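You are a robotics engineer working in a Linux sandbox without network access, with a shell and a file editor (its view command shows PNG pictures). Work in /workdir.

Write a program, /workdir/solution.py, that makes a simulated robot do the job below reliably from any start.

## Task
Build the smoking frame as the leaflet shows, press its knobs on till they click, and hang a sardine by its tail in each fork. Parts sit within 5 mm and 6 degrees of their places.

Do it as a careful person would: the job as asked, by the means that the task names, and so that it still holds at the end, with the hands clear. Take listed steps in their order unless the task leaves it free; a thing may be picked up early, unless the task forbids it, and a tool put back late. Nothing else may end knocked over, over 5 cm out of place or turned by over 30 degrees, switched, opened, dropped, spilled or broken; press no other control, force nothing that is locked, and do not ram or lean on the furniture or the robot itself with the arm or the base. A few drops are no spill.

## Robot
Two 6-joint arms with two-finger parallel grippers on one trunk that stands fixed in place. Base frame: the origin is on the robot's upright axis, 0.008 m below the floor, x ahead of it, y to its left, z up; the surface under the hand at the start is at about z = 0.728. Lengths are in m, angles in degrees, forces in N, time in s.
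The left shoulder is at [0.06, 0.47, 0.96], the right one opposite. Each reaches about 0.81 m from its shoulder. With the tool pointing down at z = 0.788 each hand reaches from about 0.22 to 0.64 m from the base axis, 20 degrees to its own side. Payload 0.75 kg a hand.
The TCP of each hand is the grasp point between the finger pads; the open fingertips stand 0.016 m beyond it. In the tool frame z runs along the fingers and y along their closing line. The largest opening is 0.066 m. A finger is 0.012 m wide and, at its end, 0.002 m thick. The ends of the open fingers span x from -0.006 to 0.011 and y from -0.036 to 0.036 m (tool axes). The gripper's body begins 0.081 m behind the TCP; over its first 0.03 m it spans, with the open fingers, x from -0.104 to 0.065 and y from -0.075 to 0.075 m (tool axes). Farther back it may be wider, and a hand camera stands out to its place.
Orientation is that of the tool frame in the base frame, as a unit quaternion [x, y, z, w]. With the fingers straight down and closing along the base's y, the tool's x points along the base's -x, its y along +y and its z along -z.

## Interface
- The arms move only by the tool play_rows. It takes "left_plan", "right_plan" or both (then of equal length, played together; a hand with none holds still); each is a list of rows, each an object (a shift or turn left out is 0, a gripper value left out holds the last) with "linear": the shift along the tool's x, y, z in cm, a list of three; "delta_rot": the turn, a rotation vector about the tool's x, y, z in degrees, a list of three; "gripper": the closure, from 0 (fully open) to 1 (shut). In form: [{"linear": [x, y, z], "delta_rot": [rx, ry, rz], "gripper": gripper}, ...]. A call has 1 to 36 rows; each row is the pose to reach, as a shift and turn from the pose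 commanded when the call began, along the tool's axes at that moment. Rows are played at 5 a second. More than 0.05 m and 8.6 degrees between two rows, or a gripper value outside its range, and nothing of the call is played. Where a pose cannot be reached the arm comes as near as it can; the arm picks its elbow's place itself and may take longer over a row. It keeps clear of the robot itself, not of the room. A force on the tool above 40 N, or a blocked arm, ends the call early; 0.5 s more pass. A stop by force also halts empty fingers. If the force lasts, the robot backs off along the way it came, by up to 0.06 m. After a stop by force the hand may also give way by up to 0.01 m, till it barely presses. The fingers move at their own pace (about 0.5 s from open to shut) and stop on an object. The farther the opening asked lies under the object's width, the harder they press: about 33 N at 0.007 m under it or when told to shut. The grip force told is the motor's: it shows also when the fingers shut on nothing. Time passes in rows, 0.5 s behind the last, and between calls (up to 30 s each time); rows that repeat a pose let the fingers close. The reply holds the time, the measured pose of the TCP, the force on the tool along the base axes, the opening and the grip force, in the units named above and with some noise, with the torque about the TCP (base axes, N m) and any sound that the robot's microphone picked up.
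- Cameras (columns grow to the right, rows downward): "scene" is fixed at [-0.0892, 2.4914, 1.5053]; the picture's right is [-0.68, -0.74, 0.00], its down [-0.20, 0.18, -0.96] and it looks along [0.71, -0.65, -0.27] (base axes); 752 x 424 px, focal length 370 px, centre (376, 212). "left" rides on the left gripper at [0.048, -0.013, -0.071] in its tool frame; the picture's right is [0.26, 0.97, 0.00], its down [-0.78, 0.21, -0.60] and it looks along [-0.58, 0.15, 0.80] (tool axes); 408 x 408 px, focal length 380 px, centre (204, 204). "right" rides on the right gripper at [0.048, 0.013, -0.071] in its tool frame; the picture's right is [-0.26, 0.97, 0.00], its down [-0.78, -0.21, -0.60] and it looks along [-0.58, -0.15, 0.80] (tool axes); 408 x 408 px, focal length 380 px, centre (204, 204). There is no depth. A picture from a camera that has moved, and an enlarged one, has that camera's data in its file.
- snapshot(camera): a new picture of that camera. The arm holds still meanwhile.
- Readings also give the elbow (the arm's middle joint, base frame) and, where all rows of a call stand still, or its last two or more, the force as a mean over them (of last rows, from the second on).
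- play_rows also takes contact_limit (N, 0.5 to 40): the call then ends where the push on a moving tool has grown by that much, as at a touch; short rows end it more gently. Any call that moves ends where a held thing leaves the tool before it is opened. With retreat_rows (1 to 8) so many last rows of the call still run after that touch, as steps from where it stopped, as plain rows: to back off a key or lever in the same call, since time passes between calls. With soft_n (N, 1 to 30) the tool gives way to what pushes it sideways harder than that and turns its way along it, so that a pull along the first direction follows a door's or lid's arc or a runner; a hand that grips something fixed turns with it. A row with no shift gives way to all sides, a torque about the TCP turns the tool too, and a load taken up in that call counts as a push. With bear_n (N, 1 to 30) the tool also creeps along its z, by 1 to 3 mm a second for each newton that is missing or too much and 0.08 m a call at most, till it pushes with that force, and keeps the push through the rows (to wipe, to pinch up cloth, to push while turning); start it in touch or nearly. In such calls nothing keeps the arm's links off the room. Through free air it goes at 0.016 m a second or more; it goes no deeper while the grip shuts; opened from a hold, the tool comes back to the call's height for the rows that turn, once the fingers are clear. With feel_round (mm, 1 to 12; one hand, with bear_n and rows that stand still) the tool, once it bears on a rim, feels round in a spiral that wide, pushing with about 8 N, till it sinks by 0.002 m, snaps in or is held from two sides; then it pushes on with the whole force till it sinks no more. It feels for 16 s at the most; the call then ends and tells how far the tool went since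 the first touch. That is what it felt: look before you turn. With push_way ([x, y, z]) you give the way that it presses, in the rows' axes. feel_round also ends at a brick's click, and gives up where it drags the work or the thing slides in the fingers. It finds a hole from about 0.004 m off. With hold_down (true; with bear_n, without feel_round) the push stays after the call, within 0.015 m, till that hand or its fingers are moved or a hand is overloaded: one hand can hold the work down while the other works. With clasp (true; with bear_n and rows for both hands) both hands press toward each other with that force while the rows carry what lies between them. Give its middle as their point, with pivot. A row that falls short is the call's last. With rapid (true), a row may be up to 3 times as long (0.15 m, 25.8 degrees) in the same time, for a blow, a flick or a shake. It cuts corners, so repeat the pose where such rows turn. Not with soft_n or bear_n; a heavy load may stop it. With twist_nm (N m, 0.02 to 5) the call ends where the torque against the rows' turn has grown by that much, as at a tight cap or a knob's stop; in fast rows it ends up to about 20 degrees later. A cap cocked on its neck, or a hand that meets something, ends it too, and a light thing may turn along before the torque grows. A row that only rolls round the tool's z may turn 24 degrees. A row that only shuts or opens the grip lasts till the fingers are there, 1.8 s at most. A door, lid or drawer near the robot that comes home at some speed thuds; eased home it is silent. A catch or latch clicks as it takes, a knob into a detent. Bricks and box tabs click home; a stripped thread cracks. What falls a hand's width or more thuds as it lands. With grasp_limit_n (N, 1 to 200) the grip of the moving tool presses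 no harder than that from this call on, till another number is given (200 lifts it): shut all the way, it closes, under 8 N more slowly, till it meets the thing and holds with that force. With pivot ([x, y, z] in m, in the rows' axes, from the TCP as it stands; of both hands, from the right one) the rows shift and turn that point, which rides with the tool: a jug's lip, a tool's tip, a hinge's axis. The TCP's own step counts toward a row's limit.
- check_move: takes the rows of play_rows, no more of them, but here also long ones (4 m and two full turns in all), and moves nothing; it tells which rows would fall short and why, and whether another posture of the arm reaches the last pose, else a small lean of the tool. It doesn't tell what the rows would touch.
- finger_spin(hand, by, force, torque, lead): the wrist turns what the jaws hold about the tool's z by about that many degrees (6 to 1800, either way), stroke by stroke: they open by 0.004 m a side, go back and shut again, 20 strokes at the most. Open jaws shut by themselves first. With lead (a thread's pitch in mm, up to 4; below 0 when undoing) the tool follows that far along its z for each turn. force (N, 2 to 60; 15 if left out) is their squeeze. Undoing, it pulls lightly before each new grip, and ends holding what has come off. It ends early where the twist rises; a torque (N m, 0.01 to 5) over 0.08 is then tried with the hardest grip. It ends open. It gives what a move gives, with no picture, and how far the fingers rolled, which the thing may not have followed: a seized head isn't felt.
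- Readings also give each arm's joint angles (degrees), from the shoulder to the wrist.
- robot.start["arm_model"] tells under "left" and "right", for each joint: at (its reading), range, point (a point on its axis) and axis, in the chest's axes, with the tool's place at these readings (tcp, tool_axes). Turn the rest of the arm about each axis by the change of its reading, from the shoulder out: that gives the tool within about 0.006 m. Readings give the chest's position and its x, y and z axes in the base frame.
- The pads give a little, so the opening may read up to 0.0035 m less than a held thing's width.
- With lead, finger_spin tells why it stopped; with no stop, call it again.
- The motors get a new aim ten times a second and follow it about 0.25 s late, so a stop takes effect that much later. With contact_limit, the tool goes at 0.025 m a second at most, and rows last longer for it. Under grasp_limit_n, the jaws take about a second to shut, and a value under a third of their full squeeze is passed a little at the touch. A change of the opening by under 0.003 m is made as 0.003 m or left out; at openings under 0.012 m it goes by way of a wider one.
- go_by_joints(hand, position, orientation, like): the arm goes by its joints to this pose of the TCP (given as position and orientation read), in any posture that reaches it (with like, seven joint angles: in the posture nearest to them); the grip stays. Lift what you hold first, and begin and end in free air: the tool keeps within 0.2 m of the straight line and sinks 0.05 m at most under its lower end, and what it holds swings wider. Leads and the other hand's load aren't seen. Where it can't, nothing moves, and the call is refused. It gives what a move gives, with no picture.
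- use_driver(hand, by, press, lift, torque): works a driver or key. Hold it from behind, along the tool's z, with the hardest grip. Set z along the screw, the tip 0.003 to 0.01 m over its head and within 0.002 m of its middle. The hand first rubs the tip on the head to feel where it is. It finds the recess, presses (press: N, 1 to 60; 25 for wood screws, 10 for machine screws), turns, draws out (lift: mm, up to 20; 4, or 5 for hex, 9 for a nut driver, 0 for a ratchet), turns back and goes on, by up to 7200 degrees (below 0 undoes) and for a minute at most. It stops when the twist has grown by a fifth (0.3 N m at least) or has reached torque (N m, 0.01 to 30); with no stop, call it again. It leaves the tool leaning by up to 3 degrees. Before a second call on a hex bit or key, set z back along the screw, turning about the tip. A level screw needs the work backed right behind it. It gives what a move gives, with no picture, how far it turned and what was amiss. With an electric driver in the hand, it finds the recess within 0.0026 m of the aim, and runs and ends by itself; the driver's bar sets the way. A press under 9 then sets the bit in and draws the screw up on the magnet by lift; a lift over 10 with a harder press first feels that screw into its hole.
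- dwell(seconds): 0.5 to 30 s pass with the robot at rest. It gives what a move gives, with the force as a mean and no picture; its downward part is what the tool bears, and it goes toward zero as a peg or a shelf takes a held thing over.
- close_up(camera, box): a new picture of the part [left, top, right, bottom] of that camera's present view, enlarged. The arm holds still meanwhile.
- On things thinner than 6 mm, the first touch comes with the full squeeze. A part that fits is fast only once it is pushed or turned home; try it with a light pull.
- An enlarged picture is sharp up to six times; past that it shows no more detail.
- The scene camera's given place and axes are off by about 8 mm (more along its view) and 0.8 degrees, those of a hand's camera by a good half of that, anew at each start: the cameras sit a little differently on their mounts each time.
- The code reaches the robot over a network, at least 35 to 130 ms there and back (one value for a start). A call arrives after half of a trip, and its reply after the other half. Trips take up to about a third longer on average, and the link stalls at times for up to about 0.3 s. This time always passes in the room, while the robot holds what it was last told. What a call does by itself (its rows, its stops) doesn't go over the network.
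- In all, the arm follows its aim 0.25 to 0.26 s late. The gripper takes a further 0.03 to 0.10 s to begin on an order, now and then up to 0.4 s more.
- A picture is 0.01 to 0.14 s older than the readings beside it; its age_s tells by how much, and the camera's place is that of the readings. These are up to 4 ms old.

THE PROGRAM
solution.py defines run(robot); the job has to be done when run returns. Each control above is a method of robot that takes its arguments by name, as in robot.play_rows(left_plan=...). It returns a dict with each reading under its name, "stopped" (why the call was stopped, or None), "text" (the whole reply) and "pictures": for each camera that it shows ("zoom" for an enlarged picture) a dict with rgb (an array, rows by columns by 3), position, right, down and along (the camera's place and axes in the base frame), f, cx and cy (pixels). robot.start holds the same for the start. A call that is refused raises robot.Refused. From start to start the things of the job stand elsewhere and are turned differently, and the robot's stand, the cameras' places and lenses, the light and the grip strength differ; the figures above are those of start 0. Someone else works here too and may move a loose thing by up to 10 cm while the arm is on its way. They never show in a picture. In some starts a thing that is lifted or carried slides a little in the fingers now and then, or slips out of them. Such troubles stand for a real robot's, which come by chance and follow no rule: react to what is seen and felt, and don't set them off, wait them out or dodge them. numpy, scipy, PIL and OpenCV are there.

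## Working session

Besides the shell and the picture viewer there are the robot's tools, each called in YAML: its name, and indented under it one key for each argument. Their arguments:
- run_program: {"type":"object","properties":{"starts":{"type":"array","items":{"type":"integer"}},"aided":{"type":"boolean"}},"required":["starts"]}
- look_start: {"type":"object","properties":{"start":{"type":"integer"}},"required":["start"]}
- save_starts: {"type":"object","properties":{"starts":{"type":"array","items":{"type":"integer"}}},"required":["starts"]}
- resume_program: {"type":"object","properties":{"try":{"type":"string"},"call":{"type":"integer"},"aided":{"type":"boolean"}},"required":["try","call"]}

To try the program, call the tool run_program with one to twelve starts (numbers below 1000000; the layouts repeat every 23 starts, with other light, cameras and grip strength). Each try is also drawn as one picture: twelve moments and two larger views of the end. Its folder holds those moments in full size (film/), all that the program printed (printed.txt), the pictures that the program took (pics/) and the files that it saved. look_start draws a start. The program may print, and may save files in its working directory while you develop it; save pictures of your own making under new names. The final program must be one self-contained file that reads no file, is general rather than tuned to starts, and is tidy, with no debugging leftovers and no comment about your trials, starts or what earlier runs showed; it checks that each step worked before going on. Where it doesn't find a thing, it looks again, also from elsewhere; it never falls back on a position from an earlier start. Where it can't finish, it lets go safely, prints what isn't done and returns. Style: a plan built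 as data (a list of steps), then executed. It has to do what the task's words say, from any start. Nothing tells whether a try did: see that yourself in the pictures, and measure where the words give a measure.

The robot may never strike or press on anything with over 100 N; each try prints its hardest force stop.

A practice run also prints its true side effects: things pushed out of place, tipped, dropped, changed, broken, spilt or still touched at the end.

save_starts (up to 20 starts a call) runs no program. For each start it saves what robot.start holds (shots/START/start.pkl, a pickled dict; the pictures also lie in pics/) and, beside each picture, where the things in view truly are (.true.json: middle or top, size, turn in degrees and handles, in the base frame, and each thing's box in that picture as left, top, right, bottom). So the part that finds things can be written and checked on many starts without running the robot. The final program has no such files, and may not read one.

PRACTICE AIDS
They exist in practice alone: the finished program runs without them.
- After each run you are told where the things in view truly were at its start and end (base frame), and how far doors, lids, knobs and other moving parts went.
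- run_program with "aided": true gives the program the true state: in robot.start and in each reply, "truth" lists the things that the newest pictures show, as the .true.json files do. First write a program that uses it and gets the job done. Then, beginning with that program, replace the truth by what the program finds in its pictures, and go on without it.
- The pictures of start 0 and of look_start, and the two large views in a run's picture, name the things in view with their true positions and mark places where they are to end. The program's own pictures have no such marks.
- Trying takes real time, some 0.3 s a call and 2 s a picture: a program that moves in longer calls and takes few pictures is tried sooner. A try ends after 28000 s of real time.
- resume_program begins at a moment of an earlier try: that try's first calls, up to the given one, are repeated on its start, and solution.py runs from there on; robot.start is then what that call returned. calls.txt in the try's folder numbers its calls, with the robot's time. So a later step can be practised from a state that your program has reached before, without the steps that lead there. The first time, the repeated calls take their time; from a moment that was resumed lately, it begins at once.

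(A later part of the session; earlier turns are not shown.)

```bash
cd /workdir && sed -n 270,310p runs/035_start22/out.txt | cut -c1-160; python exp/calls.py 035_start59 340 346; cat src/d_arm.py
```

```text
    LOST base 614
    fit 621 anchor [-0.8  1.3 -0.3 -0.3  0.   0. ] 0.56
    fit 621 post [ 0.  -0.  -0.1  0.   0.   0. ] 0.47
    LOST knob 621
    fit 628 anchor [ 0.2  1.6 -0.2  0.1 -0.2  0.3] 0.67
    LOST post 628
    fit 628 knob [-1.   1.1  0.5  0.5  0.4 -0. ] 0.45
  end off 1.4 [1.4025 0.8584]
    fit 636 anchor [ 0.2  0.6 -0.1  0.2  0.   0.2] 0.58
    fit 636 post [ 0. -0. -0. -0. -0. -0.] 0.5
    LOST knob 636
    LOST base 639
    fit 643 anchor [-0.2  1.1 -0.1  0.  -0.1  0.2] 0.64
    fit 643 post [ 0.   0.   0.1 -0.   0.   0. ] 0.4
    LOST knob 643
the knob at -190 mm along the frame: the knob is not to be seen where it was expected
the knob at -190 mm along the frame try 1.5 call 643
  sweep 4 653
     inspected 0.19 [0.3516 0.0779 0.7324] [14.4 -0.3  2.3] [-0.6543  8.0769]
     inspected 0.17 [0.3376 0.0755 0.7285] [-14.   -6.1   0.3] [-0.6166  2.5768]
  sweep 9 679
  sweep 21 724
     inspected 0.17 [ 0.3153 -0.1515  0.724 ] [-3.5 -5.9 -3.3] [-85.8145   0.3542]
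     inspected 0.2 [0.3509 0.0783 0.7158] [ 0.2 -1.  -7.8] [-0.9256  0.7059]
the knob at -190 mm along the frame: the knob is nowhere to be seen
the knob at -190 mm along the frame try 6.666666666666667 call 733
  sweep 3 739
     inspected 0.16 [0.3392 0.0812 0.7247] [-12.8   2.5  -5.6] [-0.5854 -5.7701]
  sweep 8 761
     inspected 0.18 [0.3368 0.0767 0.7255] [-3.9  1.5 -2.8] [ 1.7565 -7.5707]
     inspected 0.16 [0.3296 0.2648 0.7226] [  8.1   4.3 -10.1] [-85.6251   0.0915]
  sweep 21 813
     inspected 0.17 [ 0.3243 -0.1512  0.7273] [ 1.1  5.9 -6.1] [-0.6088  3.9246]
     inspected 0.19 [0.3514 0.0777 0.7141] [ 2.9 -1.2 -1.8] [ 0.9742 -3.0262]
the knob at -190 mm along the frame: the knob is nowhere to be seen
the knob at -190 mm along the frame try 11.833333333333334 call 822
  sweep 3 828
     inspected 0.15 [0.3143 0.2689 0.7313] [-9.3  0.6 -6.6] [2.1678 9.4262]
     inspected 0.16 [0.3385 0.0794 0.728 ] [-0.9  2.5  1.8] [-2.629   4.4797]
  sweep 9 856
     inspected 0.23 [0.3528 0.3945 0.7198] [ -7.1   2.5 -15. ] [-84.5164  -0.1064]
340 snapshot right
341 play r 10 757.4 [0.4086, -0.5553, 0.7684] [-20.5, 27.4, 148.5, -17.5, -44.9, 1.7] [-2.5, 0.1, 2.2] 0.044  
342 play r 8 759.7 [0.4226, -0.5558, 0.7547] [-19.4, 31.1, 145.0, -16.2, -44.8, 1.2] [-2.0, -0.3, 2.5] 0.044  
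343 play r 6 761.7 [0.4229, -0.5558, 0.7546] [-19.2, 31.1, 145.0, -15.7, -44.9, 1.2] [-1.8, 0.2, 2.8] 0.0262  
344 play r 15 765.3 [0.3793, -0.5542, 0.8202] [-23.1, 10.8, 155.9, -23.9, -36.5, 6.8] [3.0, -0.1, -4.3] 0.0262  
345 play r 17 768.7 [0.3396, -0.5462, 0.9717] [-26.5, -36.1, 157.1, -105.5, -17.0, 89.9] [1.0, 0.8, 0.4] 0.0  ['heard: thud, thud, thud', 'stopped in row 11 (right hand): the held thing left the tool; the commanded pose is now the measured one']
346 play r 4 770.2 [0.3387, -0.5467, 0.9705] [-26.6, -36.1, 157.1, -106.8, -17.1, 90.7] [-0.5, 1.1, -1.3] 0.0438  


# ---------------------------------------------------------------------------
# One arm: its readings, its calibration and moves that allow for soft joints
# ---------------------------------------------------------------------------

class Trouble(Exception):
    """A step did not work; it may be tried again."""


class Stopped(Trouble):
    """A move ended early."""


class Missing(Trouble):
    """The whole table was searched in vain."""


class Lost(Trouble):
    """A thing is not where it was expected."""

    def __init__(self, thing):
        super().__init__(f"the {thing.kind.name} is not to be seen where it was expected")
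        self.thing = thing


class Arm:
    """Poses and postures here are true ones; only the rows sent are in the motors' terms."""

    OPEN = 0.066
    STRETCHED = vec(0, 70, 40, 0, 20, 0) * DEG
    STIFFNESS = vec(43, 265, 227, 78, 37, 10)   # of each joint, N m a radian
    # The arm's unknown errors, each with the size to be expected of it.
    DOUBT = np.r_[
        [4 * MM] * 3, [0.5 * DEG] * 3,        # 0: the camera's shift and turn on its mount
        vec(2, 1.5, 1.5, 4, 3, 4) * DEG,      # 6: the joints' offsets
        vec(0.05, 0.05, 0.2, 0.2) * DEG,      # 12: how the four loaded joints give under a torque
        [4 * MM] * 3, [0.4 * DEG] * 2,        # 16: the shoulder's shift and lean
        [1 * MM] * 3]                         # 21: the links' lengths and sideways offset

    def __init__(self, robot, side):
        start = robot.start
        model = start["arm_model"][side]
        self.robot, self.side = robot, side
        self.kin = self.nominal = Kinematics(model, vec(*start["chest position"]))
        self.motors = np.array(model["at"])[Kinematics.JOINTS] * DEG
        self.stated_mount = inv(self.nominal.forward(self.motors)) @ self.stated_camera(start["pictures"][side])
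        self.errors = np.zeros(len(self.DOUBT))
        self.read(start)
        self.band_shift = np.zeros((2, 6))
        self.aim = self.motors + self.band(self.motors).mean(0)
        self.command = self.nominal.forward(self.aim)
        self.command_known = False
        self.held, self.bound_for, self.way_out = None, [], []
        self.sounds = collections.Counter()
        self.lens = self.develop(start["pictures"][side])

    @staticmethod
    def stated_camera(data):
        u, _, v = np.linalg.svd(np.column_stack([data["right"], data["down"], data["along"]]))
        return pose(data["position"], u @ v)

    def call(self, control, **arguments):
        """Use one of the robot's controls, and take note of what was heard meanwhile."""
        reply = getattr(self.robot, control)(**arguments)
        self.sounds.update(re.findall("[a-z]+", " ".join(re.findall("heard: (.*)", reply["text"]))))
        return reply

    def read(self, reply):
        """Take the readings over; the tool's pose sharpens the rounded joint angles."""
        q = np.array(reply[self.side + "_joint angles"])[Kinematics.JOINTS] * DEG
        T, J = self.nominal.forward(q), self.nominal.jacobian(q)
        turn = rotvec(Rotation.from_quat(reply[self.side + "_orientation"]).as_matrix() @ T[:3, :3].T)
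        miss = np.r_[reply[self.side + "_position"] - T[:3, 3], turn, np.zeros(6)]
        weight = 1 / np.r_[[0.12 * MM] * 3, [0.07 * DEG] * 3, [0.03 * DEG] * 6]
        self.motors = q + np.linalg.lstsq(np.vstack([J, np.eye(6)]) * weight[:, None], miss * weight, rcond=None)[0]
        self.width = reply[self.side + "_width"]
        self.force = vec(*reply[self.side + "_wrist_force"])

    def weight(self, q):
        """The torque of the arm's own weight about each joint."""
        T, points, axes = self.nominal.chain(q)
        torque = np.zeros(6)
        for mass, centre, joints in ((0.8, (points[1] + points[2]) / 2, 2), (0.75, (points[2] + points[3]) / 2, 3),
                                     (0.8, apply(T, (-0.01, 0, -0.11)), 6)):
            lever = centre - points[:joints]
            torque[:joints] += 9.81 * mass * (lever[:, 0] * axes[:joints, 1] - lever[:, 1] * axes[:joints, 0])
        return torque

    def band(self, q):
        """How far each joint's aim has to be from it to move it down and up, against weight and friction."""
        torque = self.weight(q)
        sag = torque * vec(0, 0.16, 0.17, 0.7, 0.38, 0)
        friction = np.abs(torque) * 0.07 + vec(0.29, 0.21, 0.22, 0.1, 0.08, 0.27)
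        return np.array([-sag - friction, -sag + friction]) * DEG + self.band_shift

    def feel_band(self, before, aims):
        """Shift the bands by how far the joints fell short of where these aims should have dragged them."""
        low, high = self.band(self.motors)
        expected = before
        for aim in aims:
            expected = np.clip(expected, aim - high, aim - low)
        short = np.clip(expected - self.motors, -0.6 * DEG, 0.6 * DEG)
        upward = aims[-1] - self.motors > (low + high) / 2
        self.band_shift += short * np.where([~upward, upward], 0.3, 0.2)
        middle = self.band_shift.mean(0)
        self.band_shift = middle + np.clip(self.band_shift - middle, -0.1 * (high - low), 0.1 * (high - low))

    def misreading(self, motors, errors):
        return errors[6:12] + np.r_[0, errors[12:16], 0] * self.weight(motors)

    def steady(self, q):
        """Whether the arm's weight takes up the play of its shoulder."""
        return self.weight(q)[1] > 2.0

    def body(self, errors):
        return self.nominal.altered(errors[16:19], errors[19:21], errors[21:24])

    def learn(self, errors):
        self.errors, self.kin = errors, self.body(errors)
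        self.kin.limits = self.nominal.limits + self.misreading(self.STRETCHED, errors)[:, None]

    def mount(self, errors=None):
        errors = self.errors if errors is None else errors
        return pose(self.stated_mount[:3, 3] + errors[:3], rot(errors[3:6]) @ self.stated_mount[:3, :3])

    def camera(self, motors, errors):
        return self.body(errors).forward(motors + self.misreading(motors, errors)) @ self.mount(errors)

    @property
    def q(self):
        return self.motors + self.misreading(self.motors, self.errors)

    @property
    def tool(self):
        return self.kin.forward(self.q)

    # -- pictures

    def finger_place(self, side, width, errors=None):
        return inv(self.mount(errors)) @ pose((0, side * width / 2, 0))

    def develop(self, data):
        """The picture, whose stated place also tells the joint angles more finely than the readings."""
        picture = Picture(data, None)
        finer = self.nominal.nearest(self.stated_camera(data) @ inv(self.stated_mount), self.motors, -4 * DEG)
        if finer is not None and np.abs(finer - self.motors).max() < 3 * DEG:
            self.motors = finer
        picture.arm, picture.motors, picture.width = self, self.motors, self.width
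        return self.register(picture)

    def register(self, picture):
        """Give a picture its camera's pose and the fingers' places by the present calibration."""
        picture.camera, picture.opening = self.camera(picture.motors, self.errors), None
        picture.screens = [(FINGERS[side], self.finger_place(side, picture.width), 1.2 * MM) for side in FINGERS]
        return picture

    def snapshot(self):
        return self.develop(self.call("snapshot", camera=self.side)["pictures"][self.side])

    def close_up(self, points, border=6):
        """An enlarged picture of the part of the view in which the points show."""
        pixels = self.lens.pixels(apply(inv(self.tool @ self.mount()), points))
        low, high = pixels.min(0) - border, pixels.max(0) + border
        full = self.lens.size.min()
        side = max((high - low).max(), full / 6)
        if side > 0.8 * full:
            return self.snapshot()
        corner = np.clip((low + high - side) / 2, 0, self.lens.size - side).astype(int)
        box = corner.tolist() + (corner + int(side)).tolist()
        return self.develop(self.call("close_up", camera=self.side, box=box)["pictures"]["zoom"])

    # -- moves

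    def send(self, aims, grip=None, free=True, **options):
        """Play the motors' aims as rows, in free air or not; returns why they were stopped, if they were."""
        before, forward = self.motors, self.nominal.forward
        aims = [aim for a, b in zip([self.aim] + aims, aims)
                for aim in np.linspace(a, b, 2 + int(max(vec(*gap(forward(a), forward(b))) / (0.047, 8.2 * DEG))))[1:]]
        for first in range(0, len(aims), 36):
            part = aims[first:first + 36]
            rows = []
            for aim in part:
                step = inv(self.command) @ forward(aim)
                rows.append({"linear": (step[:3, 3] * 100).tolist(), "delta_rot": (rotvec(step) / DEG).tolist()})
                if grip is not None:
                    rows[-1]["gripper"] = float(np.clip(1 - grip / self.OPEN, 0, 1))
            try:
                reply = self.call("play_rows", **{self.side + "_plan": rows}, **options)
            except self.robot.Refused as refusal:
                raise Trouble(f"a move was refused: {refusal}") from refusal
            self.read(reply)
            stopped = reply["stopped"] or ("out of reach" if "out of reach" in reply["text"] else None)
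            self.track([self.aim] + part, stopped)
            if stopped:
                return stopped
        if free:
            self.feel_band(before, aims)
        return None

    def track(self, aims, stopped):
        """Keep count of the commanded pose, from which the next rows are measured."""
        measured = self.nominal.forward(self.motors)
        self.aim = aims[-1]
        if stopped and "row's line" in stopped:
            line = [a + t * (b - a) for a, b in zip(aims, aims[1:]) for t in np.linspace(0, 1, 8)]
            self.aim = min(line, key=lambda aim: gap(self.nominal.forward(aim), measured)[0])
        elif stopped:
            self.aim = self.motors
        self.command = self.nominal.forward(self.aim)
        self.command_known = self.command_known and self.aim is aims[-1]

    def by_joints(self, aim):
        """In free air, command an aim absolutely; this also gets through the straight wrist."""
        T = self.nominal.forward(aim)
        try:
            reply = self.call("go_by_joints", hand=self.side, position=T[:3, 3].tolist(), like=np.insert(aim / DEG, 2, 0).tolist(),
                              orientation=Rotation.from_matrix(T[:3, :3]).as_quat().tolist())
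        except self.robot.Refused:
            return self.send(list(np.linspace(self.aim, aim, 8)[1:]))
        self.read(reply)
        self.command_known = True
        self.track([self.aim, aim], reply["stopped"])
        return reply["stopped"]

    def go(self, postures, grip=None):
        """Go through postures in free air."""
        pace = (0.025, 5 * DEG) if self.held else ()
        for bent, run in itertools.groupby(filled([self.q] + postures), lambda q: abs(q[4]) > 12 * DEG):
            run = list(run)
            for leg in [run] if bent else np.array_split(run, 1 + len(run) // 20):
                stopped = self.follow(leg, *pace, grip=grip) if bent else self.by_joints(self.aim_for(leg[-1]))
                if stopped:
                    raise Stopped(stopped)
        if np.abs(self.q - postures[-1]).max() > 8 * DEG:
            raise Stopped("the arm came to another posture")
        if not self.command_known:
            self.by_joints(self.aim)

    def aim_for(self, q, lead=0):
        """The aim that brings the arm to a posture, with each joint moving down (-1), up (1) or neither."""
        motors = q - self.misreading(q - self.misreading(q, self.errors), self.errors)
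        low, high = self.band(motors)
        return motors + low + (high - low) * (1 + lead) / 2

    def lead(self):
        low, high = self.band(self.motors)
        return np.clip(2 * (self.aim - self.motors - low) / (high - low) - 1, -1, 1)

    def follow(self, postures, step=0.035, turn=7 * DEG, grip=None, **options):
        """Go through the postures, easing in and out, with sag and friction allowed for."""
        dense = filled([self.q] + list(postures))
        poses = [self.kin.forward(q) for q in dense]
        rows = np.cumsum([0] + [max(vec(*gap(a, b)) / (step, turn)) + 1e-9 for a, b in zip(poses, poses[1:])])
        count = math.ceil(rows[-1]) + 2
        pace = np.minimum(1, np.minimum(np.arange(count) + 1, count - np.arange(count)) / 3)
        marks = np.r_[0, np.cumsum(pace)] / pace.sum() * rows[-1]
        path = np.column_stack([np.interp(marks, rows, dense[:, j]) for j in range(6)])
        lead, aims = self.lead(), []
        for before, q in zip(path, path[1:]):
            lead = np.clip(lead + np.clip((q - before) / (0.06 * DEG), -1.2, 1.2), -1, 1)
            aims.append(self.aim_for(q, lead))
        return self.send(aims + aims[-1:] * 2, grip, **options)

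    def straight(self, poses, like=None):
        """The postures along straight lines through the poses, or None where they jump or end."""
        q = self.q if like is None else like
        postures = []
        for A, B in zip([self.kin.forward(q)] + list(poses), poses):
            count = math.ceil(max(vec(*gap(A, B)) / (0.008, 3 * DEG)) + 1e-6)
            for k in range(count):
                following = self.kin.nearest(between(A, B, (k + 1) / count), q, -DEG)
                if following is None or np.abs(following - q).max() > 25 * DEG:
                    return None
                q = following
                postures.append(q)
        return postures

    def line(self, *poses, step=0.008, turn=3 * DEG, **options):
        postures = self.straight(poses)
        if postures is None:
            raise Trouble("a straight move is out of reach")
        stopped = self.follow(postures, step, turn, **options)
        if stopped:
            raise Stopped(stopped)

    def deviation(self, goal, point):
        """How far a point of the tool and the tool's turn are from a goal, and how the joints change that."""
        tool, J = self.tool, self.kin.jacobian(self.q)
        J[:3] += np.cross(J[3:].T, tool[:3, :3] @ point).T
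        return np.r_[apply(goal, point) - apply(tool, point), rotvec(goal[:3, :3] @ tool[:3, :3].T)], J

    def settle(self, goal, slack=(1, 1, 2), twist_slack=(1, 1, 1), point=(0, 0, 0), frame=np.eye(3), tries=7):
        """Nudge single joints till the tool's point is at its goal within slack (mm, degrees)."""
        scale = 1 / np.r_[vec(*slack) * MM, vec(*twist_slack) * DEG]
        to_frame = np.kron(np.eye(2), frame.T) * scale[:, None]
        scatter = vec(0.06, 0.1, 0.14, 0.15, 0.17, 0.14) * DEG
        for attempt in range(tries + 1):
            miss, J = (to_frame @ part for part in self.deviation(goal, point))
            if np.abs(miss).max() <= 1 or attempt == tries:
                break
            choices = []
            for used in map(np.array, list(itertools.product((0, 1), repeat=6))[1:]):
                move = np.linalg.solve((J * used).T @ (J * used) + np.eye(6) / (4 * DEG) ** 2, (J * used).T @ miss)
                choices.append((np.sum((J @ move - miss) ** 2) + np.sum((J * scatter * used) ** 2), move))
            move = min(choices, key=lambda choice: choice[0])[1]
            move = move / max(1, np.abs(move).max() / (2 * DEG))
            lead = np.where(np.abs(move) > 0.02 * DEG, np.sign(move), np.clip(self.lead(), -0.4, 0.4))
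            stopped = self.send([self.aim_for(self.q + move, lead)] * 3)
            if stopped:
                raise Stopped(stopped)
        return np.abs(miss).max()

    def press(self, goal, point, most):
        """Push down with a point of the tool, harder and harder but without straying from the goal.

        Returns the force at which something clicked, or None.
        """
        aims, clicked = [self.aim], None
        self.hear("snap", "click")
        for force in range(3, most + 1, 3):
            miss, J = self.deviation(goal, point)
            print('   press', force, (miss / np.repeat((MM, DEG), 3)).round(1), self.force)  # DEBUG
            if norm(miss[:2]) > 7 * MM or miss[2] > 12 * MM or norm(self.force) > 35:
                break
            correction = np.linalg.lstsq(J, miss * (1.2, 1.2, 0, 0.7, 0.7, 0.7), rcond=0.01)[0]
            aims.append(aims[-1] + correction - 3 * J[2] / self.STIFFNESS)
            if self.send([(aims[-2] + aims[-1]) / 2] + aims[-1:] * 2, free=False):
                return None
            if self.hear("snap", "click"):
                clicked = force
                break
        self.send(aims[::-1], free=False)
        return clicked

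    def hear(self, *sounds):
        """Whether one of these sounds was heard since it was last asked for."""
        return sum(self.sounds.pop(sound, 0) for sound in sounds) > 0

    def haul(self, poses):
        """Draw something along these poses, pulling as much harder as it drags, and ease off at the end."""
        strain = np.zeros(6)
        for T in poses + poses[-1:]:
            q = self.kin.nearest(T, self.q, -DEG)
            if q is None or self.send(list(np.linspace(self.aim, self.aim_for(q) + strain, 6)[[1, 2, 3, 4, 5, 5]]), free=False):
                break
            strain += vec(1.5, 0.8, 0.8, 0.5, 0.5, 0.5) * (q - self.q)
            strain /= max(1, norm(strain * self.STIFFNESS) / 8, np.abs(strain).max() / (6 * DEG))
            print('   haul', ((T - self.tool)[:3, 3] / MM).round(1), (strain * self.STIFFNESS).round(2), self.force, self.width)  # DEBUG
        self.send(list(np.linspace(self.aim, self.aim_for(self.q), 10)[1:]), free=False)

    def stroke(self, poses, point, force):
        """Go along these poses while a point of the tool bears down with a force."""
        aims, q = [self.aim], self.q
        for T in poses:
            before, q = q, self.kin.nearest(T, q, -3 * DEG)
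            if q is None:
                break
            aim = self.aim_for(q, np.sign(q - before)) - force * self.deviation(T, point)[1][2] / self.STIFFNESS
            aims += list(np.linspace(aims[-1], np.clip(aim, *self.nominal.limits.T * 0.998), 5)[1:])
        self.send(aims, free=False)

    def withdraw(self):
        """Go back into free air by the way that was noted for it."""
        way, self.way_out = self.way_out, []
        if way:
            self.command_known = False
            self.line(*way, free=False)

    def holds(self):
        return 0.5 * self.held.grip.width < self.width < self.held.grip.width + 3 * MM

    def check_hold(self):
        if not self.holds():
            raise Trouble(f"the {self.held.kind.name} is not in the {self.side} hand")

    def open(self, width=OPEN):
        self.send([self.aim] * 4, width, free=False)

    def shut(self, force=200):
        self.send([self.aim] * 6, 0.0, free=False, grasp_limit_n=force)
```

```bash
cd /workdir && cat exp/show.py exp/harness.py; python exp/show.py 035_start22 614 621 636 643
```

```text
"""show.py run n[:kind] ... : overlays of the recorded fits at these calls"""
exec(open('/workdir/exp/refit.py').read().split("if __name__")[0])
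out=[];cache={}
for arg in sys.argv[1:]:
    if not arg.isdigit() or len(arg)==3 and arg[0]=='0': run=arg;R=list(records(run));continue
    ims=None
    for n,r,make in R:
        if n==int(arg):
            ps,sc=make();k=KN[r['fit']];F=Fit(shape_of(r),ps,r['guess'],r['frame'],r['sigma'],sc)
            print(run,n,k.name,round(F.score,2),np.round(F.scores,2),(F.x[:6]/np.repeat((MM,DEG),3)).round(1),[len(s.at) for s in F.sightings])
            S=350
            if ims is None: ims=[cv2.resize(np.ascontiguousarray(p.rgb[...,::-1]),(S,S),interpolation=cv2.INTER_AREA) for p in ps]
            for s,im in zip(F.sightings,ims):
                s.measure(F.x,4)
                for a,g in zip(s.at,s.support(F.x,1.5)):
                    u,v=np.round((a+.5)*S/s.picture.size[0]-.5).astype(int);im[v:v+1+(g<=.4),u:u+1+(g<=.4)]=(0,255,255) if g>0.4 else (0,0,255)
    cv2.putText(ims[0],arg,(3,16),0,.6,(255,255,0),2);out+=ims
mont('/workdir/my/a.png',out,4)

import pickle, time, traceback
class Logger:
    def __init__(self, robot):
        self._r=robot; self.start=robot.start; self.Refused=robot.Refused; self.n=0; self.tag=None; self.imgs={}
        self.log=[dict(n=0,name='start',kw={},reply=self._strip(robot.start),tag=None)]
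    def _strip(self,r):
        for c,p in r.get('pictures',{}).items(): self.imgs[(self.n,c)]=cv2.imencode('.jpg',np.ascontiguousarray(p['rgb'][...,::-1]),[cv2.IMWRITE_JPEG_QUALITY,96,cv2.IMWRITE_JPEG_SAMPLING_FACTOR,cv2.IMWRITE_JPEG_SAMPLING_FACTOR_444])[1].tobytes()
        d=dict(r); d['pictures']={c:{k:v for k,v in p.items() if k!='rgb'} for c,p in r.get('pictures',{}).items()}
        return d
    def note(self,**kw): self.log.append(dict(n=self.n,name='note',kw=kw,reply=None,tag=None))
    def __getattr__(self,name):
        f=getattr(self._r,name)
        def g(**kw):
            self.n+=1
            if self.n>globals().get('MAXN',1900) or time.process_time()>globals().get('MAXT',750): raise RuntimeError('watchdog')
            try: r=f(**kw)
            except self.Refused as e:
                self.log.append(dict(n=self.n,name=name,kw=kw,reply=None,refused=str(e),tag=self.tag)); raise
            self.log.append(dict(n=self.n,name=name,kw=kw,reply=self._strip(r),tag=self.tag)); return r
        return g
    def save(self): pickle.dump(self.log,open('log.pkl','wb')); pickle.dump(self.imgs,open('imgs.pkl','wb'))
_run=run
def run(robot):
    import sys
    L=Logger(robot);out=sys.stdout;sys.stdout=open('out.txt','w',buffering=1);err=None
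    np.set_printoptions(precision=4,suppress=True,linewidth=200)
    try: _run(L)
    except Exception: err=traceback.format_exc();print(err)
    finally: sys.stdout.close();sys.stdout=out;L.save()
    if err: print(err[-600:])
035_start22 614 base 0.36 [0.66 0.45] [-0.5  0.7 -0.6 -0.4 -0.   0.1] [444, 478]
035_start22 621 base 0.56 [0.54 0.64] [-0.8  1.3 -0.3 -0.3  0.  -0. ] [486, 494]
035_start22 621 post 0.46 [0.52 0.72] [ 0.  -0.  -0.1  0.   0.   0. ] [119, 112]
035_start22 621 knob 0.42 [0.35 0.57] [-0.4  0.4  0.5  0.3  0.3 -0. ] [113, 152]
035_start22 636 base 0.57 [0.6  0.61] [ 0.3  0.6 -0.1  0.2  0.   0.2] [587, 458]
035_start22 636 post 0.49 [0.51 0.68] [ 0. -0. -0. -0.  0. -0.] [97, 92]
035_start22 636 knob 0.42 [0.41 0.59] [ 0.   0.1 -1.1 -0.1  0.3 -0. ] [230, 201]
035_start22 643 base 0.64 [0.64 0.65] [-0.2  1.2 -0.1  0.  -0.1  0.2] [488, 647]
035_start22 643 post 0.4 [0.73 0.59] [ 0.   0.   0.1 -0.   0.  -0. ] [125, 136]
035_start22 643 knob 0.33 [0.54 0.3 ] [ 0.1 -0.3 -1.2 -0.6  0.6  0. ] [118, 140]
```

View /workdir/my/a.png

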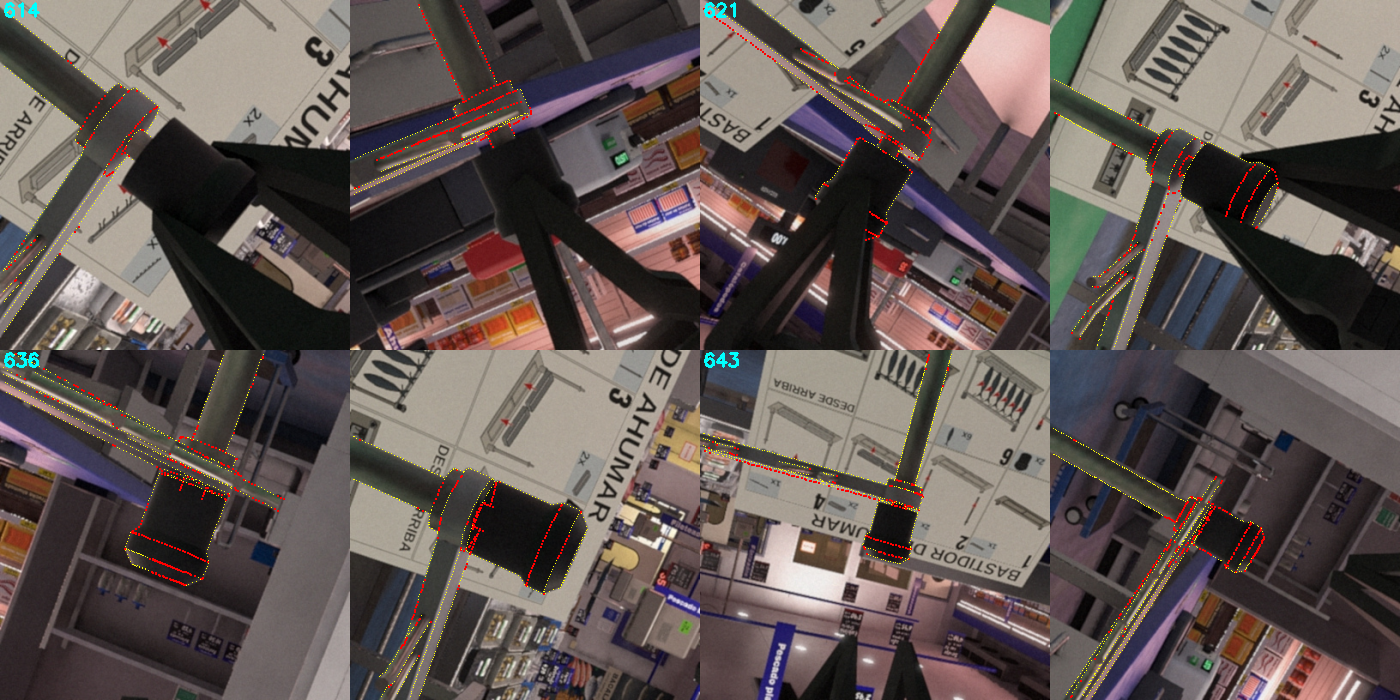

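```bash
cd /workdir && cat src/b_vision.py
```

```text
# ---------------------------------------------------------------------------
# Vision: shapes are fitted to the edges in pictures
# ---------------------------------------------------------------------------

class Shape:
    """A rigid thing as sharp edges, round bodies and convex solids; built in millimetres."""

    def __init__(self):
        self.edges = np.zeros((0, 6))
        self.rounds = np.zeros((0, 13))
        self.solids = []

    def path(self, corners, closed=False):
        corners = np.array(corners, float)
        for a, b in zip(corners, np.roll(corners, -1, 0) if closed else corners[1:]):
            n = max(1, round(norm(b - a)))
            step = np.tile((b - a) / n, (n, 1))
            middles = a + step * (np.arange(n)[:, None] + 0.5)
            self.edges = np.vstack([self.edges, np.hstack([middles, step]) * MM])

    def solid(self, corners):
        corners = np.array(corners, float).reshape(-1, 3) * MM
        hull = ConvexHull(corners)
        self.solids.append((corners[hull.vertices], np.unique(hull.equations.round(6), axis=0)))

    def box(self, low, high):
        self.solid(list(itertools.product(*zip(low, high))))

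    @staticmethod
    def circle(centre, radius, axis=EZ, count=48):
        R = axes_zy(axis, EY if abs(unit(axis)[1]) < 0.9 else EX)
        t = np.arange(count)[:, None] * 2 * math.pi / count
        return np.asarray(centre, float) + radius * (np.cos(t) * R[:, 0] + np.sin(t) * R[:, 1])

    def ring(self, centre, radius, axis=EZ):
        self.path(self.circle(centre, radius, axis), closed=True)

    def cone(self, a, b, radius_a, radius_b, flat=1.0):
        """A round body from a to b; flat squeezes it along z."""
        a, b = vec(*a), vec(*b)
        R = axes_zy(b - a, EY if abs(unit(b - a)[1]) < 0.9 else EX)
        u, v = R[:, 0] * flat, R[:, 1]
        n = max(1, round(norm(b - a)))
        t = (np.arange(n)[:, None] + 0.5) / n
        r = radius_a + t * (radius_b - radius_a)
        rows = np.hstack([a + t * (b - a), r * u, r * v, np.tile((b - a) / n, (n, 1))]) * MM
        self.rounds = np.vstack([self.rounds, np.hstack([rows, (radius_b - radius_a) / n / r])])
        t = np.arange(10)[:, None] * math.pi / 5
        rim = np.cos(t) * u + np.sin(t) * v
        self.solid([a + radius_a * rim, b + radius_b * rim])

    def turned(self, profile, rings, at=(0, 0)):
        """A body turned about z from its radii and heights; rings names the corners that show as edges."""
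        for (radius_a, a), (radius_b, b) in zip(profile, profile[1:]):
            if a != b:
                self.cone((*at, a), (*at, b), radius_a, radius_b)
        for k in rings:
            self.ring((*at, profile[k][1]), profile[k][0])

    def add(self, other, T):
        """Take in another shape that stands in this pose."""
        def moved(rows):
            ways = rows[:, 3:].reshape(-1, rows.shape[1] // 3 - 1, 3) @ T[:3, :3].T
            return np.hstack([apply(T, rows[:, :3]), *ways.swapaxes(0, 1)])
        self.edges = np.vstack([self.edges, moved(other.edges)])
        self.rounds = np.vstack([self.rounds, np.hstack([moved(other.rounds[:, :12]), other.rounds[:, 12:]])])
        self.solids += [(apply(T, corners), planes @ inv(T)) for corners, planes in other.solids]

    def outline(self, eye):
        """Points and steps along all edges and silhouettes, as seen from the eye."""
        c, u, v, step, growth = np.split(self.rounds, [3, 6, 9, 12], axis=1)
        a, b, w = (((eye - c) * d).sum(1) / (d * d).sum(1) for d in (u, v, step))
        cosine = (1 + growth[:, 0] * w) / np.maximum(np.hypot(a, b), 1e-9)
        parts = [self.edges]
        for side in (1, -1):
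            t = (np.arctan2(b, a) + side * np.arccos(np.clip(cosine, -1, 1)))[:, None]
            out = np.cos(t) * u + np.sin(t) * v
            parts.append(np.hstack([c + out, step + growth * out])[np.abs(cosine) < 0.97])
        rows = np.vstack(parts)
        return rows[:, :3], rows[:, 3:]

    def hides(self, eye, points, margin=-0.2 * MM):
        """Which of the points the solids, grown by the margin, hide from the eye."""
        hidden, rays = np.zeros(len(points), bool), unit(points - eye)
        for corners, planes in self.solids:
            toward = unit(corners.mean(0) - eye)
            if (rays @ toward).max() < (unit(corners - eye) @ toward).min() - 0.002:
                continue
            start = planes[:, :3] @ eye + planes[:, 3] - margin
            rate = (points - eye) @ planes[:, :3].T + 1e-12
            t = -start / rate
            enter = np.where(rate < 0, t, 0).max(1)
            leave = np.where(rate > 0, t, 1).min(1)
            hidden |= np.maximum(enter, 0) < np.minimum(leave, 1)
        return hidden


def edge_filter(angle):
    """The slope across an edge whose normal has this angle, smoothed along the edge."""
    v, u = np.mgrid[-5:6, -5:6]
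    across, along = u * math.cos(angle) + v * math.sin(angle), v * math.cos(angle) - u * math.sin(angle)
    kernel = across * np.exp(-0.5 * ((across / 0.7) ** 2 + (along / 2.0) ** 2))
    return (kernel / (kernel * across).sum()).astype(np.float32)


EDGE_FILTERS = [edge_filter(k * math.pi / 12) for k in range(12)]


class Picture:
    """A picture with its lens, its camera's estimated pose and what stands in the way in it."""

    def __init__(self, data, camera):
        self.rgb = np.asarray(data["rgb"])
        self.f = data["f"]
        self.centre = vec(data["cx"], data["cy"]) - 0.5
        self.size = vec(*self.rgb.shape[1::-1])
        self.camera, self.wobble = camera, 0.11 * DEG
        self.screens, self.opening = [], None

    @property
    @functools.lru_cache(6)
    def smooth(self):
        return cv2.GaussianBlur(self.rgb.astype(np.float32), (0, 0), 0.7)

    def pixels(self, points):
        """Where points given in the camera's frame show."""
        return points[..., :2] / np.maximum(points[..., 2:], 1e-4) * self.f + self.centre

    def project(self, points):
        return self.pixels(apply(inv(self.camera), points))

    def rays(self, pixels):
        flat = (np.asarray(pixels, float) - self.centre) / self.f
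        return np.concatenate([flat, np.ones_like(flat[..., :1])], -1) @ self.camera[:3, :3].T

    def on_plane(self, pixels, z):
        rays = self.rays(pixels)
        return self.camera[:3, 3] + rays * (z - self.camera[2, 3]) / rays[..., 2:]

    def inside(self, pixels, border=3):
        return np.all((pixels >= border) & (pixels <= self.size - 1 - border), axis=-1)

    def sample(self, pixels, image=None):
        image = self.smooth if image is None else image
        grid = pixels.astype(np.float32).reshape(len(pixels), -1, 2)
        values = cv2.remap(image, grid, None, cv2.INTER_LINEAR, borderMode=cv2.BORDER_REPLICATE)
        return values.reshape(pixels.shape[:-1] + image.shape[2:])

    def open_view(self):
        """1 where neither the fingers nor anything else known stands before the camera."""
        mask = np.ones(self.rgb.shape[:2], np.uint8)
        for shape, T, _ in self.screens:
            for corners, _ in shape.solids:
                seen = apply(T, corners)
                if seen[:, 2].max() > 0.01:
                    pixels = self.pixels(np.maximum(seen, (-9, -9, 0.005)))
                    cv2.fillConvexPoly(mask, cv2.convexHull(pixels.round().astype(np.int32)), 0)
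        return cv2.erode(mask, np.ones((11, 11)))

    def shows(self, points):
        """Which points, given in the camera's frame, lie in the open part of the view."""
        if self.opening is None:
            self.opening = self.open_view()
        pixels = self.pixels(points)
        return self.inside(pixels) & (points[..., 2] > 0.03) & (self.sample(pixels, self.opening) > 0)

    def swing(self, point, shift):
        """The turn about the camera that moves a point in its frame by so many pixels."""
        return rot(np.cross(unit(point), unit(point / point[2] + np.r_[shift, 0] / self.f)))

    def faint(self):
        """The slope of the faintest edge that stands out of this picture's grain."""
        slope = norm(cv2.filter2D(self.smooth, -1, EDGE_FILTERS[0]))
        return max(2.0, 4.0 * np.median(slope[self.smooth.max(2) > np.percentile(self.smooth.max(2), 50) - 1]))

    def ridges(self):
        """For twelve directions of a normal, how clearly an edge runs through each pixel (0 to 255)."""
        slope = [norm(cv2.filter2D(self.smooth, -1, kernel)) for kernel in EDGE_FILTERS]
        ridges = []
        for k, here in enumerate(slope):
            u, v = math.cos(k * math.pi / 12), math.sin(k * math.pi / 12)
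            beside = [cv2.warpAffine(here, np.array([[1, 0, s * u], [0, 1, s * v]]), here.shape[::-1]) for s in (1, -1)]
            clear = np.maximum(here - 1.5 * slope[k - 6], 0) * (here >= np.maximum(*beside))
            ridges.append(255 * clear ** 2 / (clear ** 2 + self.faint ** 2))
        return np.array(ridges, np.uint8)

    def edge_maps(self, blur):
        """The ridges, spread over so many pixels (0 to 1)."""
        disc = cv2.getStructuringElement(cv2.MORPH_ELLIPSE, (2 * blur + 1,) * 2)
        return np.array([cv2.GaussianBlur(cv2.dilate(r, disc), (0, 0), 0.6 * blur) for r in self.ridges], np.float32) / 255


class Sighting:
    """A shape in a picture; place(x) is its pose in the camera's frame for the unknowns x."""

    def __init__(self, picture, shape, place, others=()):
        self.picture, self.shape, self.place = picture, shape, place
        self.screens = picture.screens + [(other, inv(picture.camera) @ T, 0.6 * MM) for other, T in others]

    def pick(self, x, spacing=3.0):
        """Choose evenly spaced visible points of the outline."""
        picture, T = self.picture, self.place(x)
        points, steps = self.shape.outline(inv(T)[:3, 3])
        seen = apply(T, points)
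        at = picture.pixels(seen)
        along = picture.pixels(apply(T, points + steps)) - at
        length = norm(along) * (picture.inside(at) & (seen[:, 2] > 0.02))
        spacing = max(spacing, length.sum() / 900)
        keep = np.flatnonzero(np.diff(np.floor(np.cumsum(length) / spacing), prepend=0) > 0)
        for shape, S, margin in [(self.shape, T, -0.2 * MM)] + self.screens:
            if len(keep):
                keep = keep[~shape.hides(inv(S)[:3, 3], apply(inv(S), seen[keep]), margin)]
        self.points, self.at, self.along = points[keep], at[keep], unit(along[keep])
        self.normal = self.along[:, ::-1] * (1, -1)

    def measure(self, x, reach):
        """Find the edges that cross the outline's normals within reach pixels."""
        self.pick(x)
        if not len(self.points):
            self.offsets = self.strength = np.zeros((0, 1))
            return
        s = np.arange(-reach - 1, reach + 1.1, 0.5)
        grid = (self.at[:, None, None] + s[None, :, None, None] * self.normal[:, None, None]
                + vec(-2.6, -1.3, 0, 1.3, 2.6)[None, None, :, None] * self.along[:, None, None])
        colours = self.picture.sample(grid)
        profile = colours.mean(2)
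        slope = norm(profile[:, 2:] - profile[:, :-2])
        sideways = norm(colours[:, 2:-2, 3:].mean(2) - colours[:, 2:-2, :2].mean(2)) / 4
        before, here, after = slope[:, :-2], slope[:, 1:-1], slope[:, 2:]
        clear = np.maximum(here - sideways, 0) * ((here >= before) & (here > after))
        strength = clear ** 2 / (clear ** 2 + (1.3 * self.picture.faint) ** 2)
        offsets = s[2:-2] + 0.25 * np.clip((after - before) / (2 * here - before - after + 1e-6), -1, 1)
        best = np.argsort(-strength, axis=1)[:, :6]
        self.offsets = np.take_along_axis(offsets, best, 1)
        self.strength = np.take_along_axis(strength, best, 1)

    def directions(self):
        """Which of the twelve edge maps belongs to each point."""
        return np.round(np.arctan2(self.normal[:, 1], self.normal[:, 0]) * 12 / math.pi).astype(int) % 12

    def travel(self, x):
        """How far each point has moved along its normal since it was picked."""
        return ((self.picture.pixels(apply(self.place(x), self.points)) - self.at) * self.normal).sum(1)

    def support(self, x, width=1.0):
        """For each point, how well an edge of the picture agrees with it (0 to 1)."""
        miss = self.offsets - self.travel(x)[:, None]
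        return (self.strength * np.exp(-0.5 * (miss / width) ** 2)).max(1)


def slide(sightings, x, reach, blur=2):
    """The shift in pixels that best lays the outlines of one picture on its edges, and its score."""
    maps = sightings[0].picture.edge_maps(blur)
    height, width = maps.shape[1:]
    total, count = np.zeros((2 * reach + 1,) * 2, np.float32), 0
    for s in sightings:
        s.pick(x, 2.0 + blur)
        bins = s.directions()
        for (u, v), k in zip(np.round(s.at).astype(int) - reach, bins):
            patch = maps[k, max(v, 0):min(v + len(total), height), max(u, 0):min(u + len(total), width)]
            total[max(-v, 0):max(-v, 0) + patch.shape[0], max(-u, 0):max(-u, 0) + patch.shape[1]] += patch
        count += len(bins)
    v, u = np.unravel_index(total.argmax(), total.shape)
    return vec(u - reach, v - reach), total.max() / max(count, 1)


def refine(sightings, x, sigma, widths=(4, 2.5, 1.5, 1.0, 0.7)):
    """Pull the outlines onto the nearest edges; the unknowns are expected within sigma of zero."""
    x, sigma = np.array(x, float), np.asarray(sigma, float)
    for width in widths:
        for s in sightings:
            s.measure(x, int(2.5 * width + 2))
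        rates = [slopes(s.travel, x, sigma) for s in sightings]
        for _ in range(4):
            H, g = np.eye(len(x)), -x / sigma
            for s, J in zip(sightings, rates):
                miss = s.offsets - s.travel(x)[:, None]
                odds = s.strength * np.exp(-0.5 * (miss / width) ** 2)
                share = odds / (odds.sum(1, keepdims=True) + 0.15) * 0.3 / width ** 2
                H += J.T @ (J * share.sum(1)[:, None])
                g += J.T @ (share * miss).sum(1)
            x = x + np.linalg.solve(H, g) * sigma
    return x, H / np.outer(sigma, sigma)


class Fit:
    """Where pictures show a shape that is expected within sigma (mm, degrees, in a frame) of a guess.

    The unknowns are a twist in that frame and a slight turn of the camera at each of its stands.
    """

    def __init__(self, shape, pictures, guess, frame, sigma, others=()):
        self.frame, self.local, self.wobble = frame, inv(frame) @ guess, pictures[0].wobble
        self.sigma = np.maximum(sigma, 0.01) * np.repeat((MM, DEG), 3)
        first = [next(k for k, other in enumerate(pictures) if max(gap(other.camera, p.camera)) < 0.003) for p in pictures]
        self.stands = dict(zip(pictures, np.unique(first, return_inverse=True)[1]))
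        self.sightings = [Sighting(p, shape, functools.partial(self.place, p, inv(p.camera)), others) for p in pictures]
        self.x = np.zeros(6 + 2 * len(set(first)))
        self.search()
        self.x, _ = refine(self.sightings, self.x, np.r_[self.sigma, np.full(len(self.x) - 6, self.wobble)], (2.0, 1.3, 0.9))
        self.pose = frame @ twist(self.x) @ self.local
        agreed = [s.support(self.x, 1.5) for s in self.sightings]
        self.scores = [a.sum() / (len(a) + 10) for a in agreed]
        self.score = self.weakest(np.concatenate(agreed))

    def weakest(self, agreed):
        """The share of agreeing points among those that fix the shape along its worst direction."""
        across = np.vstack([unit(np.cross(s.picture.rays(s.at), s.picture.rays(s.at + s.along))) for s in self.sightings])
        shares = linalg.eigvalsh(across.T * agreed @ across + 2.4 * np.eye(3), across.T @ across + 3 * np.eye(3))
        return min(shares[0], agreed.sum() / (len(agreed) + 15))

    def turn(self, picture, x):
        k = 6 + 2 * self.stands[picture]
        return pose(rotation=rot((x[k], x[k + 1], 0)))

    def place(self, picture, to_camera, x):
        return self.turn(picture, x) @ to_camera @ self.frame @ twist(x) @ self.local

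    def anchor(self, known):
        """Move the pictures' cameras so that the shape shows in its known pose; other things are then measured against it."""
        for picture in self.stands:
            picture.camera = known @ inv(self.pose) @ picture.camera @ inv(self.turn(picture, self.x))
            picture.wobble = 0.01 * DEG

    def search(self, count=2500):
        """Sample twists from coarse to fine for the one that lays the outlines best on the edges."""
        rng, sigma = np.random.default_rng(0), self.sigma
        views, stiffness = [], np.zeros((6, 6))
        for s in self.sightings:
            s.pick(self.x)
            use = np.arange(0, len(s.points), 1 + len(s.points) // 160)
            if len(use) > 3:
                points = apply(self.local, s.points[use])
                views.append((s.picture, inv(s.picture.camera) @ self.frame, points, s.directions()[use]))
                J = slopes(lambda x: apply(twist(x), points).ravel(), np.zeros(6), sigma)
                stiffness += J.T @ J / len(points) / len(self.sightings)

        if not views:
            return

        def agreement(picture, edges, seen, directions):
            u, v = np.moveaxis(np.clip(picture.pixels(seen) + 0.5, 0, picture.size - 1).astype(int), -1, 0)
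            return edges[directions, v, u].sum(1)

        samples = rng.normal(size=(2 * count, 6)) * rng.uniform(0.2, 1.8, (2 * count, 1))
        coarsest = np.clip(0.22 * math.sqrt(np.linalg.eigvalsh(stiffness)[-1]), 0.8 * MM, 4 * MM)
        for blur in np.geomspace(coarsest, 0.5 * MM, 3):
            maps = [p.edge_maps(max(1, round(blur * p.f / apply(T, points)[:, 2].mean()))) for p, T, points, _ in views]
            stray = np.linalg.cholesky(np.linalg.inv(stiffness / blur ** 2 + 4 * np.eye(6)))
            for _ in range(3):
                turns = Rotation.from_rotvec(samples[:, 3:] * sigma[3:]).as_matrix()
                scores = -0.5 * (samples ** 2).sum(1)
                for (p, T, points, directions), edges in zip(views, maps):
                    seen = points @ (T[:3, :3] @ turns).transpose(0, 2, 1) + apply(T, samples[:, :3] * sigma[:3])[:, None]
                    scores += agreement(p, edges, seen, directions)
                elite = samples[np.argsort(-scores)[:count // 25]]
                steps = rng.normal(size=(count, 6)) * np.where(rng.random((count, 6)) < 0.12, 4, 0.6)
                samples = np.vstack([elite, np.repeat(elite, 25, 0) + steps @ stray.T])
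        self.x[:6] = samples[0] * sigma
        wobbles = np.array(list(itertools.product(np.linspace(-3, 3, 25), repeat=2)))
        turns = Rotation.from_rotvec(np.pad(wobbles, ((0, 0), (0, 1))) * self.wobble).as_matrix()
        for stand in set(self.stands.values()):
            scores = -1.5 * (wobbles ** 2).sum(1)
            for (p, T, points, directions), edges in zip(views, maps):
                if self.stands[p] == stand:
                    scores += agreement(p, edges, apply(T @ twist(self.x), points) @ turns.transpose(0, 2, 1), directions)
            self.x[6 + 2 * stand:8 + 2 * stand] = wobbles[scores.argmax()] * self.wobble
```

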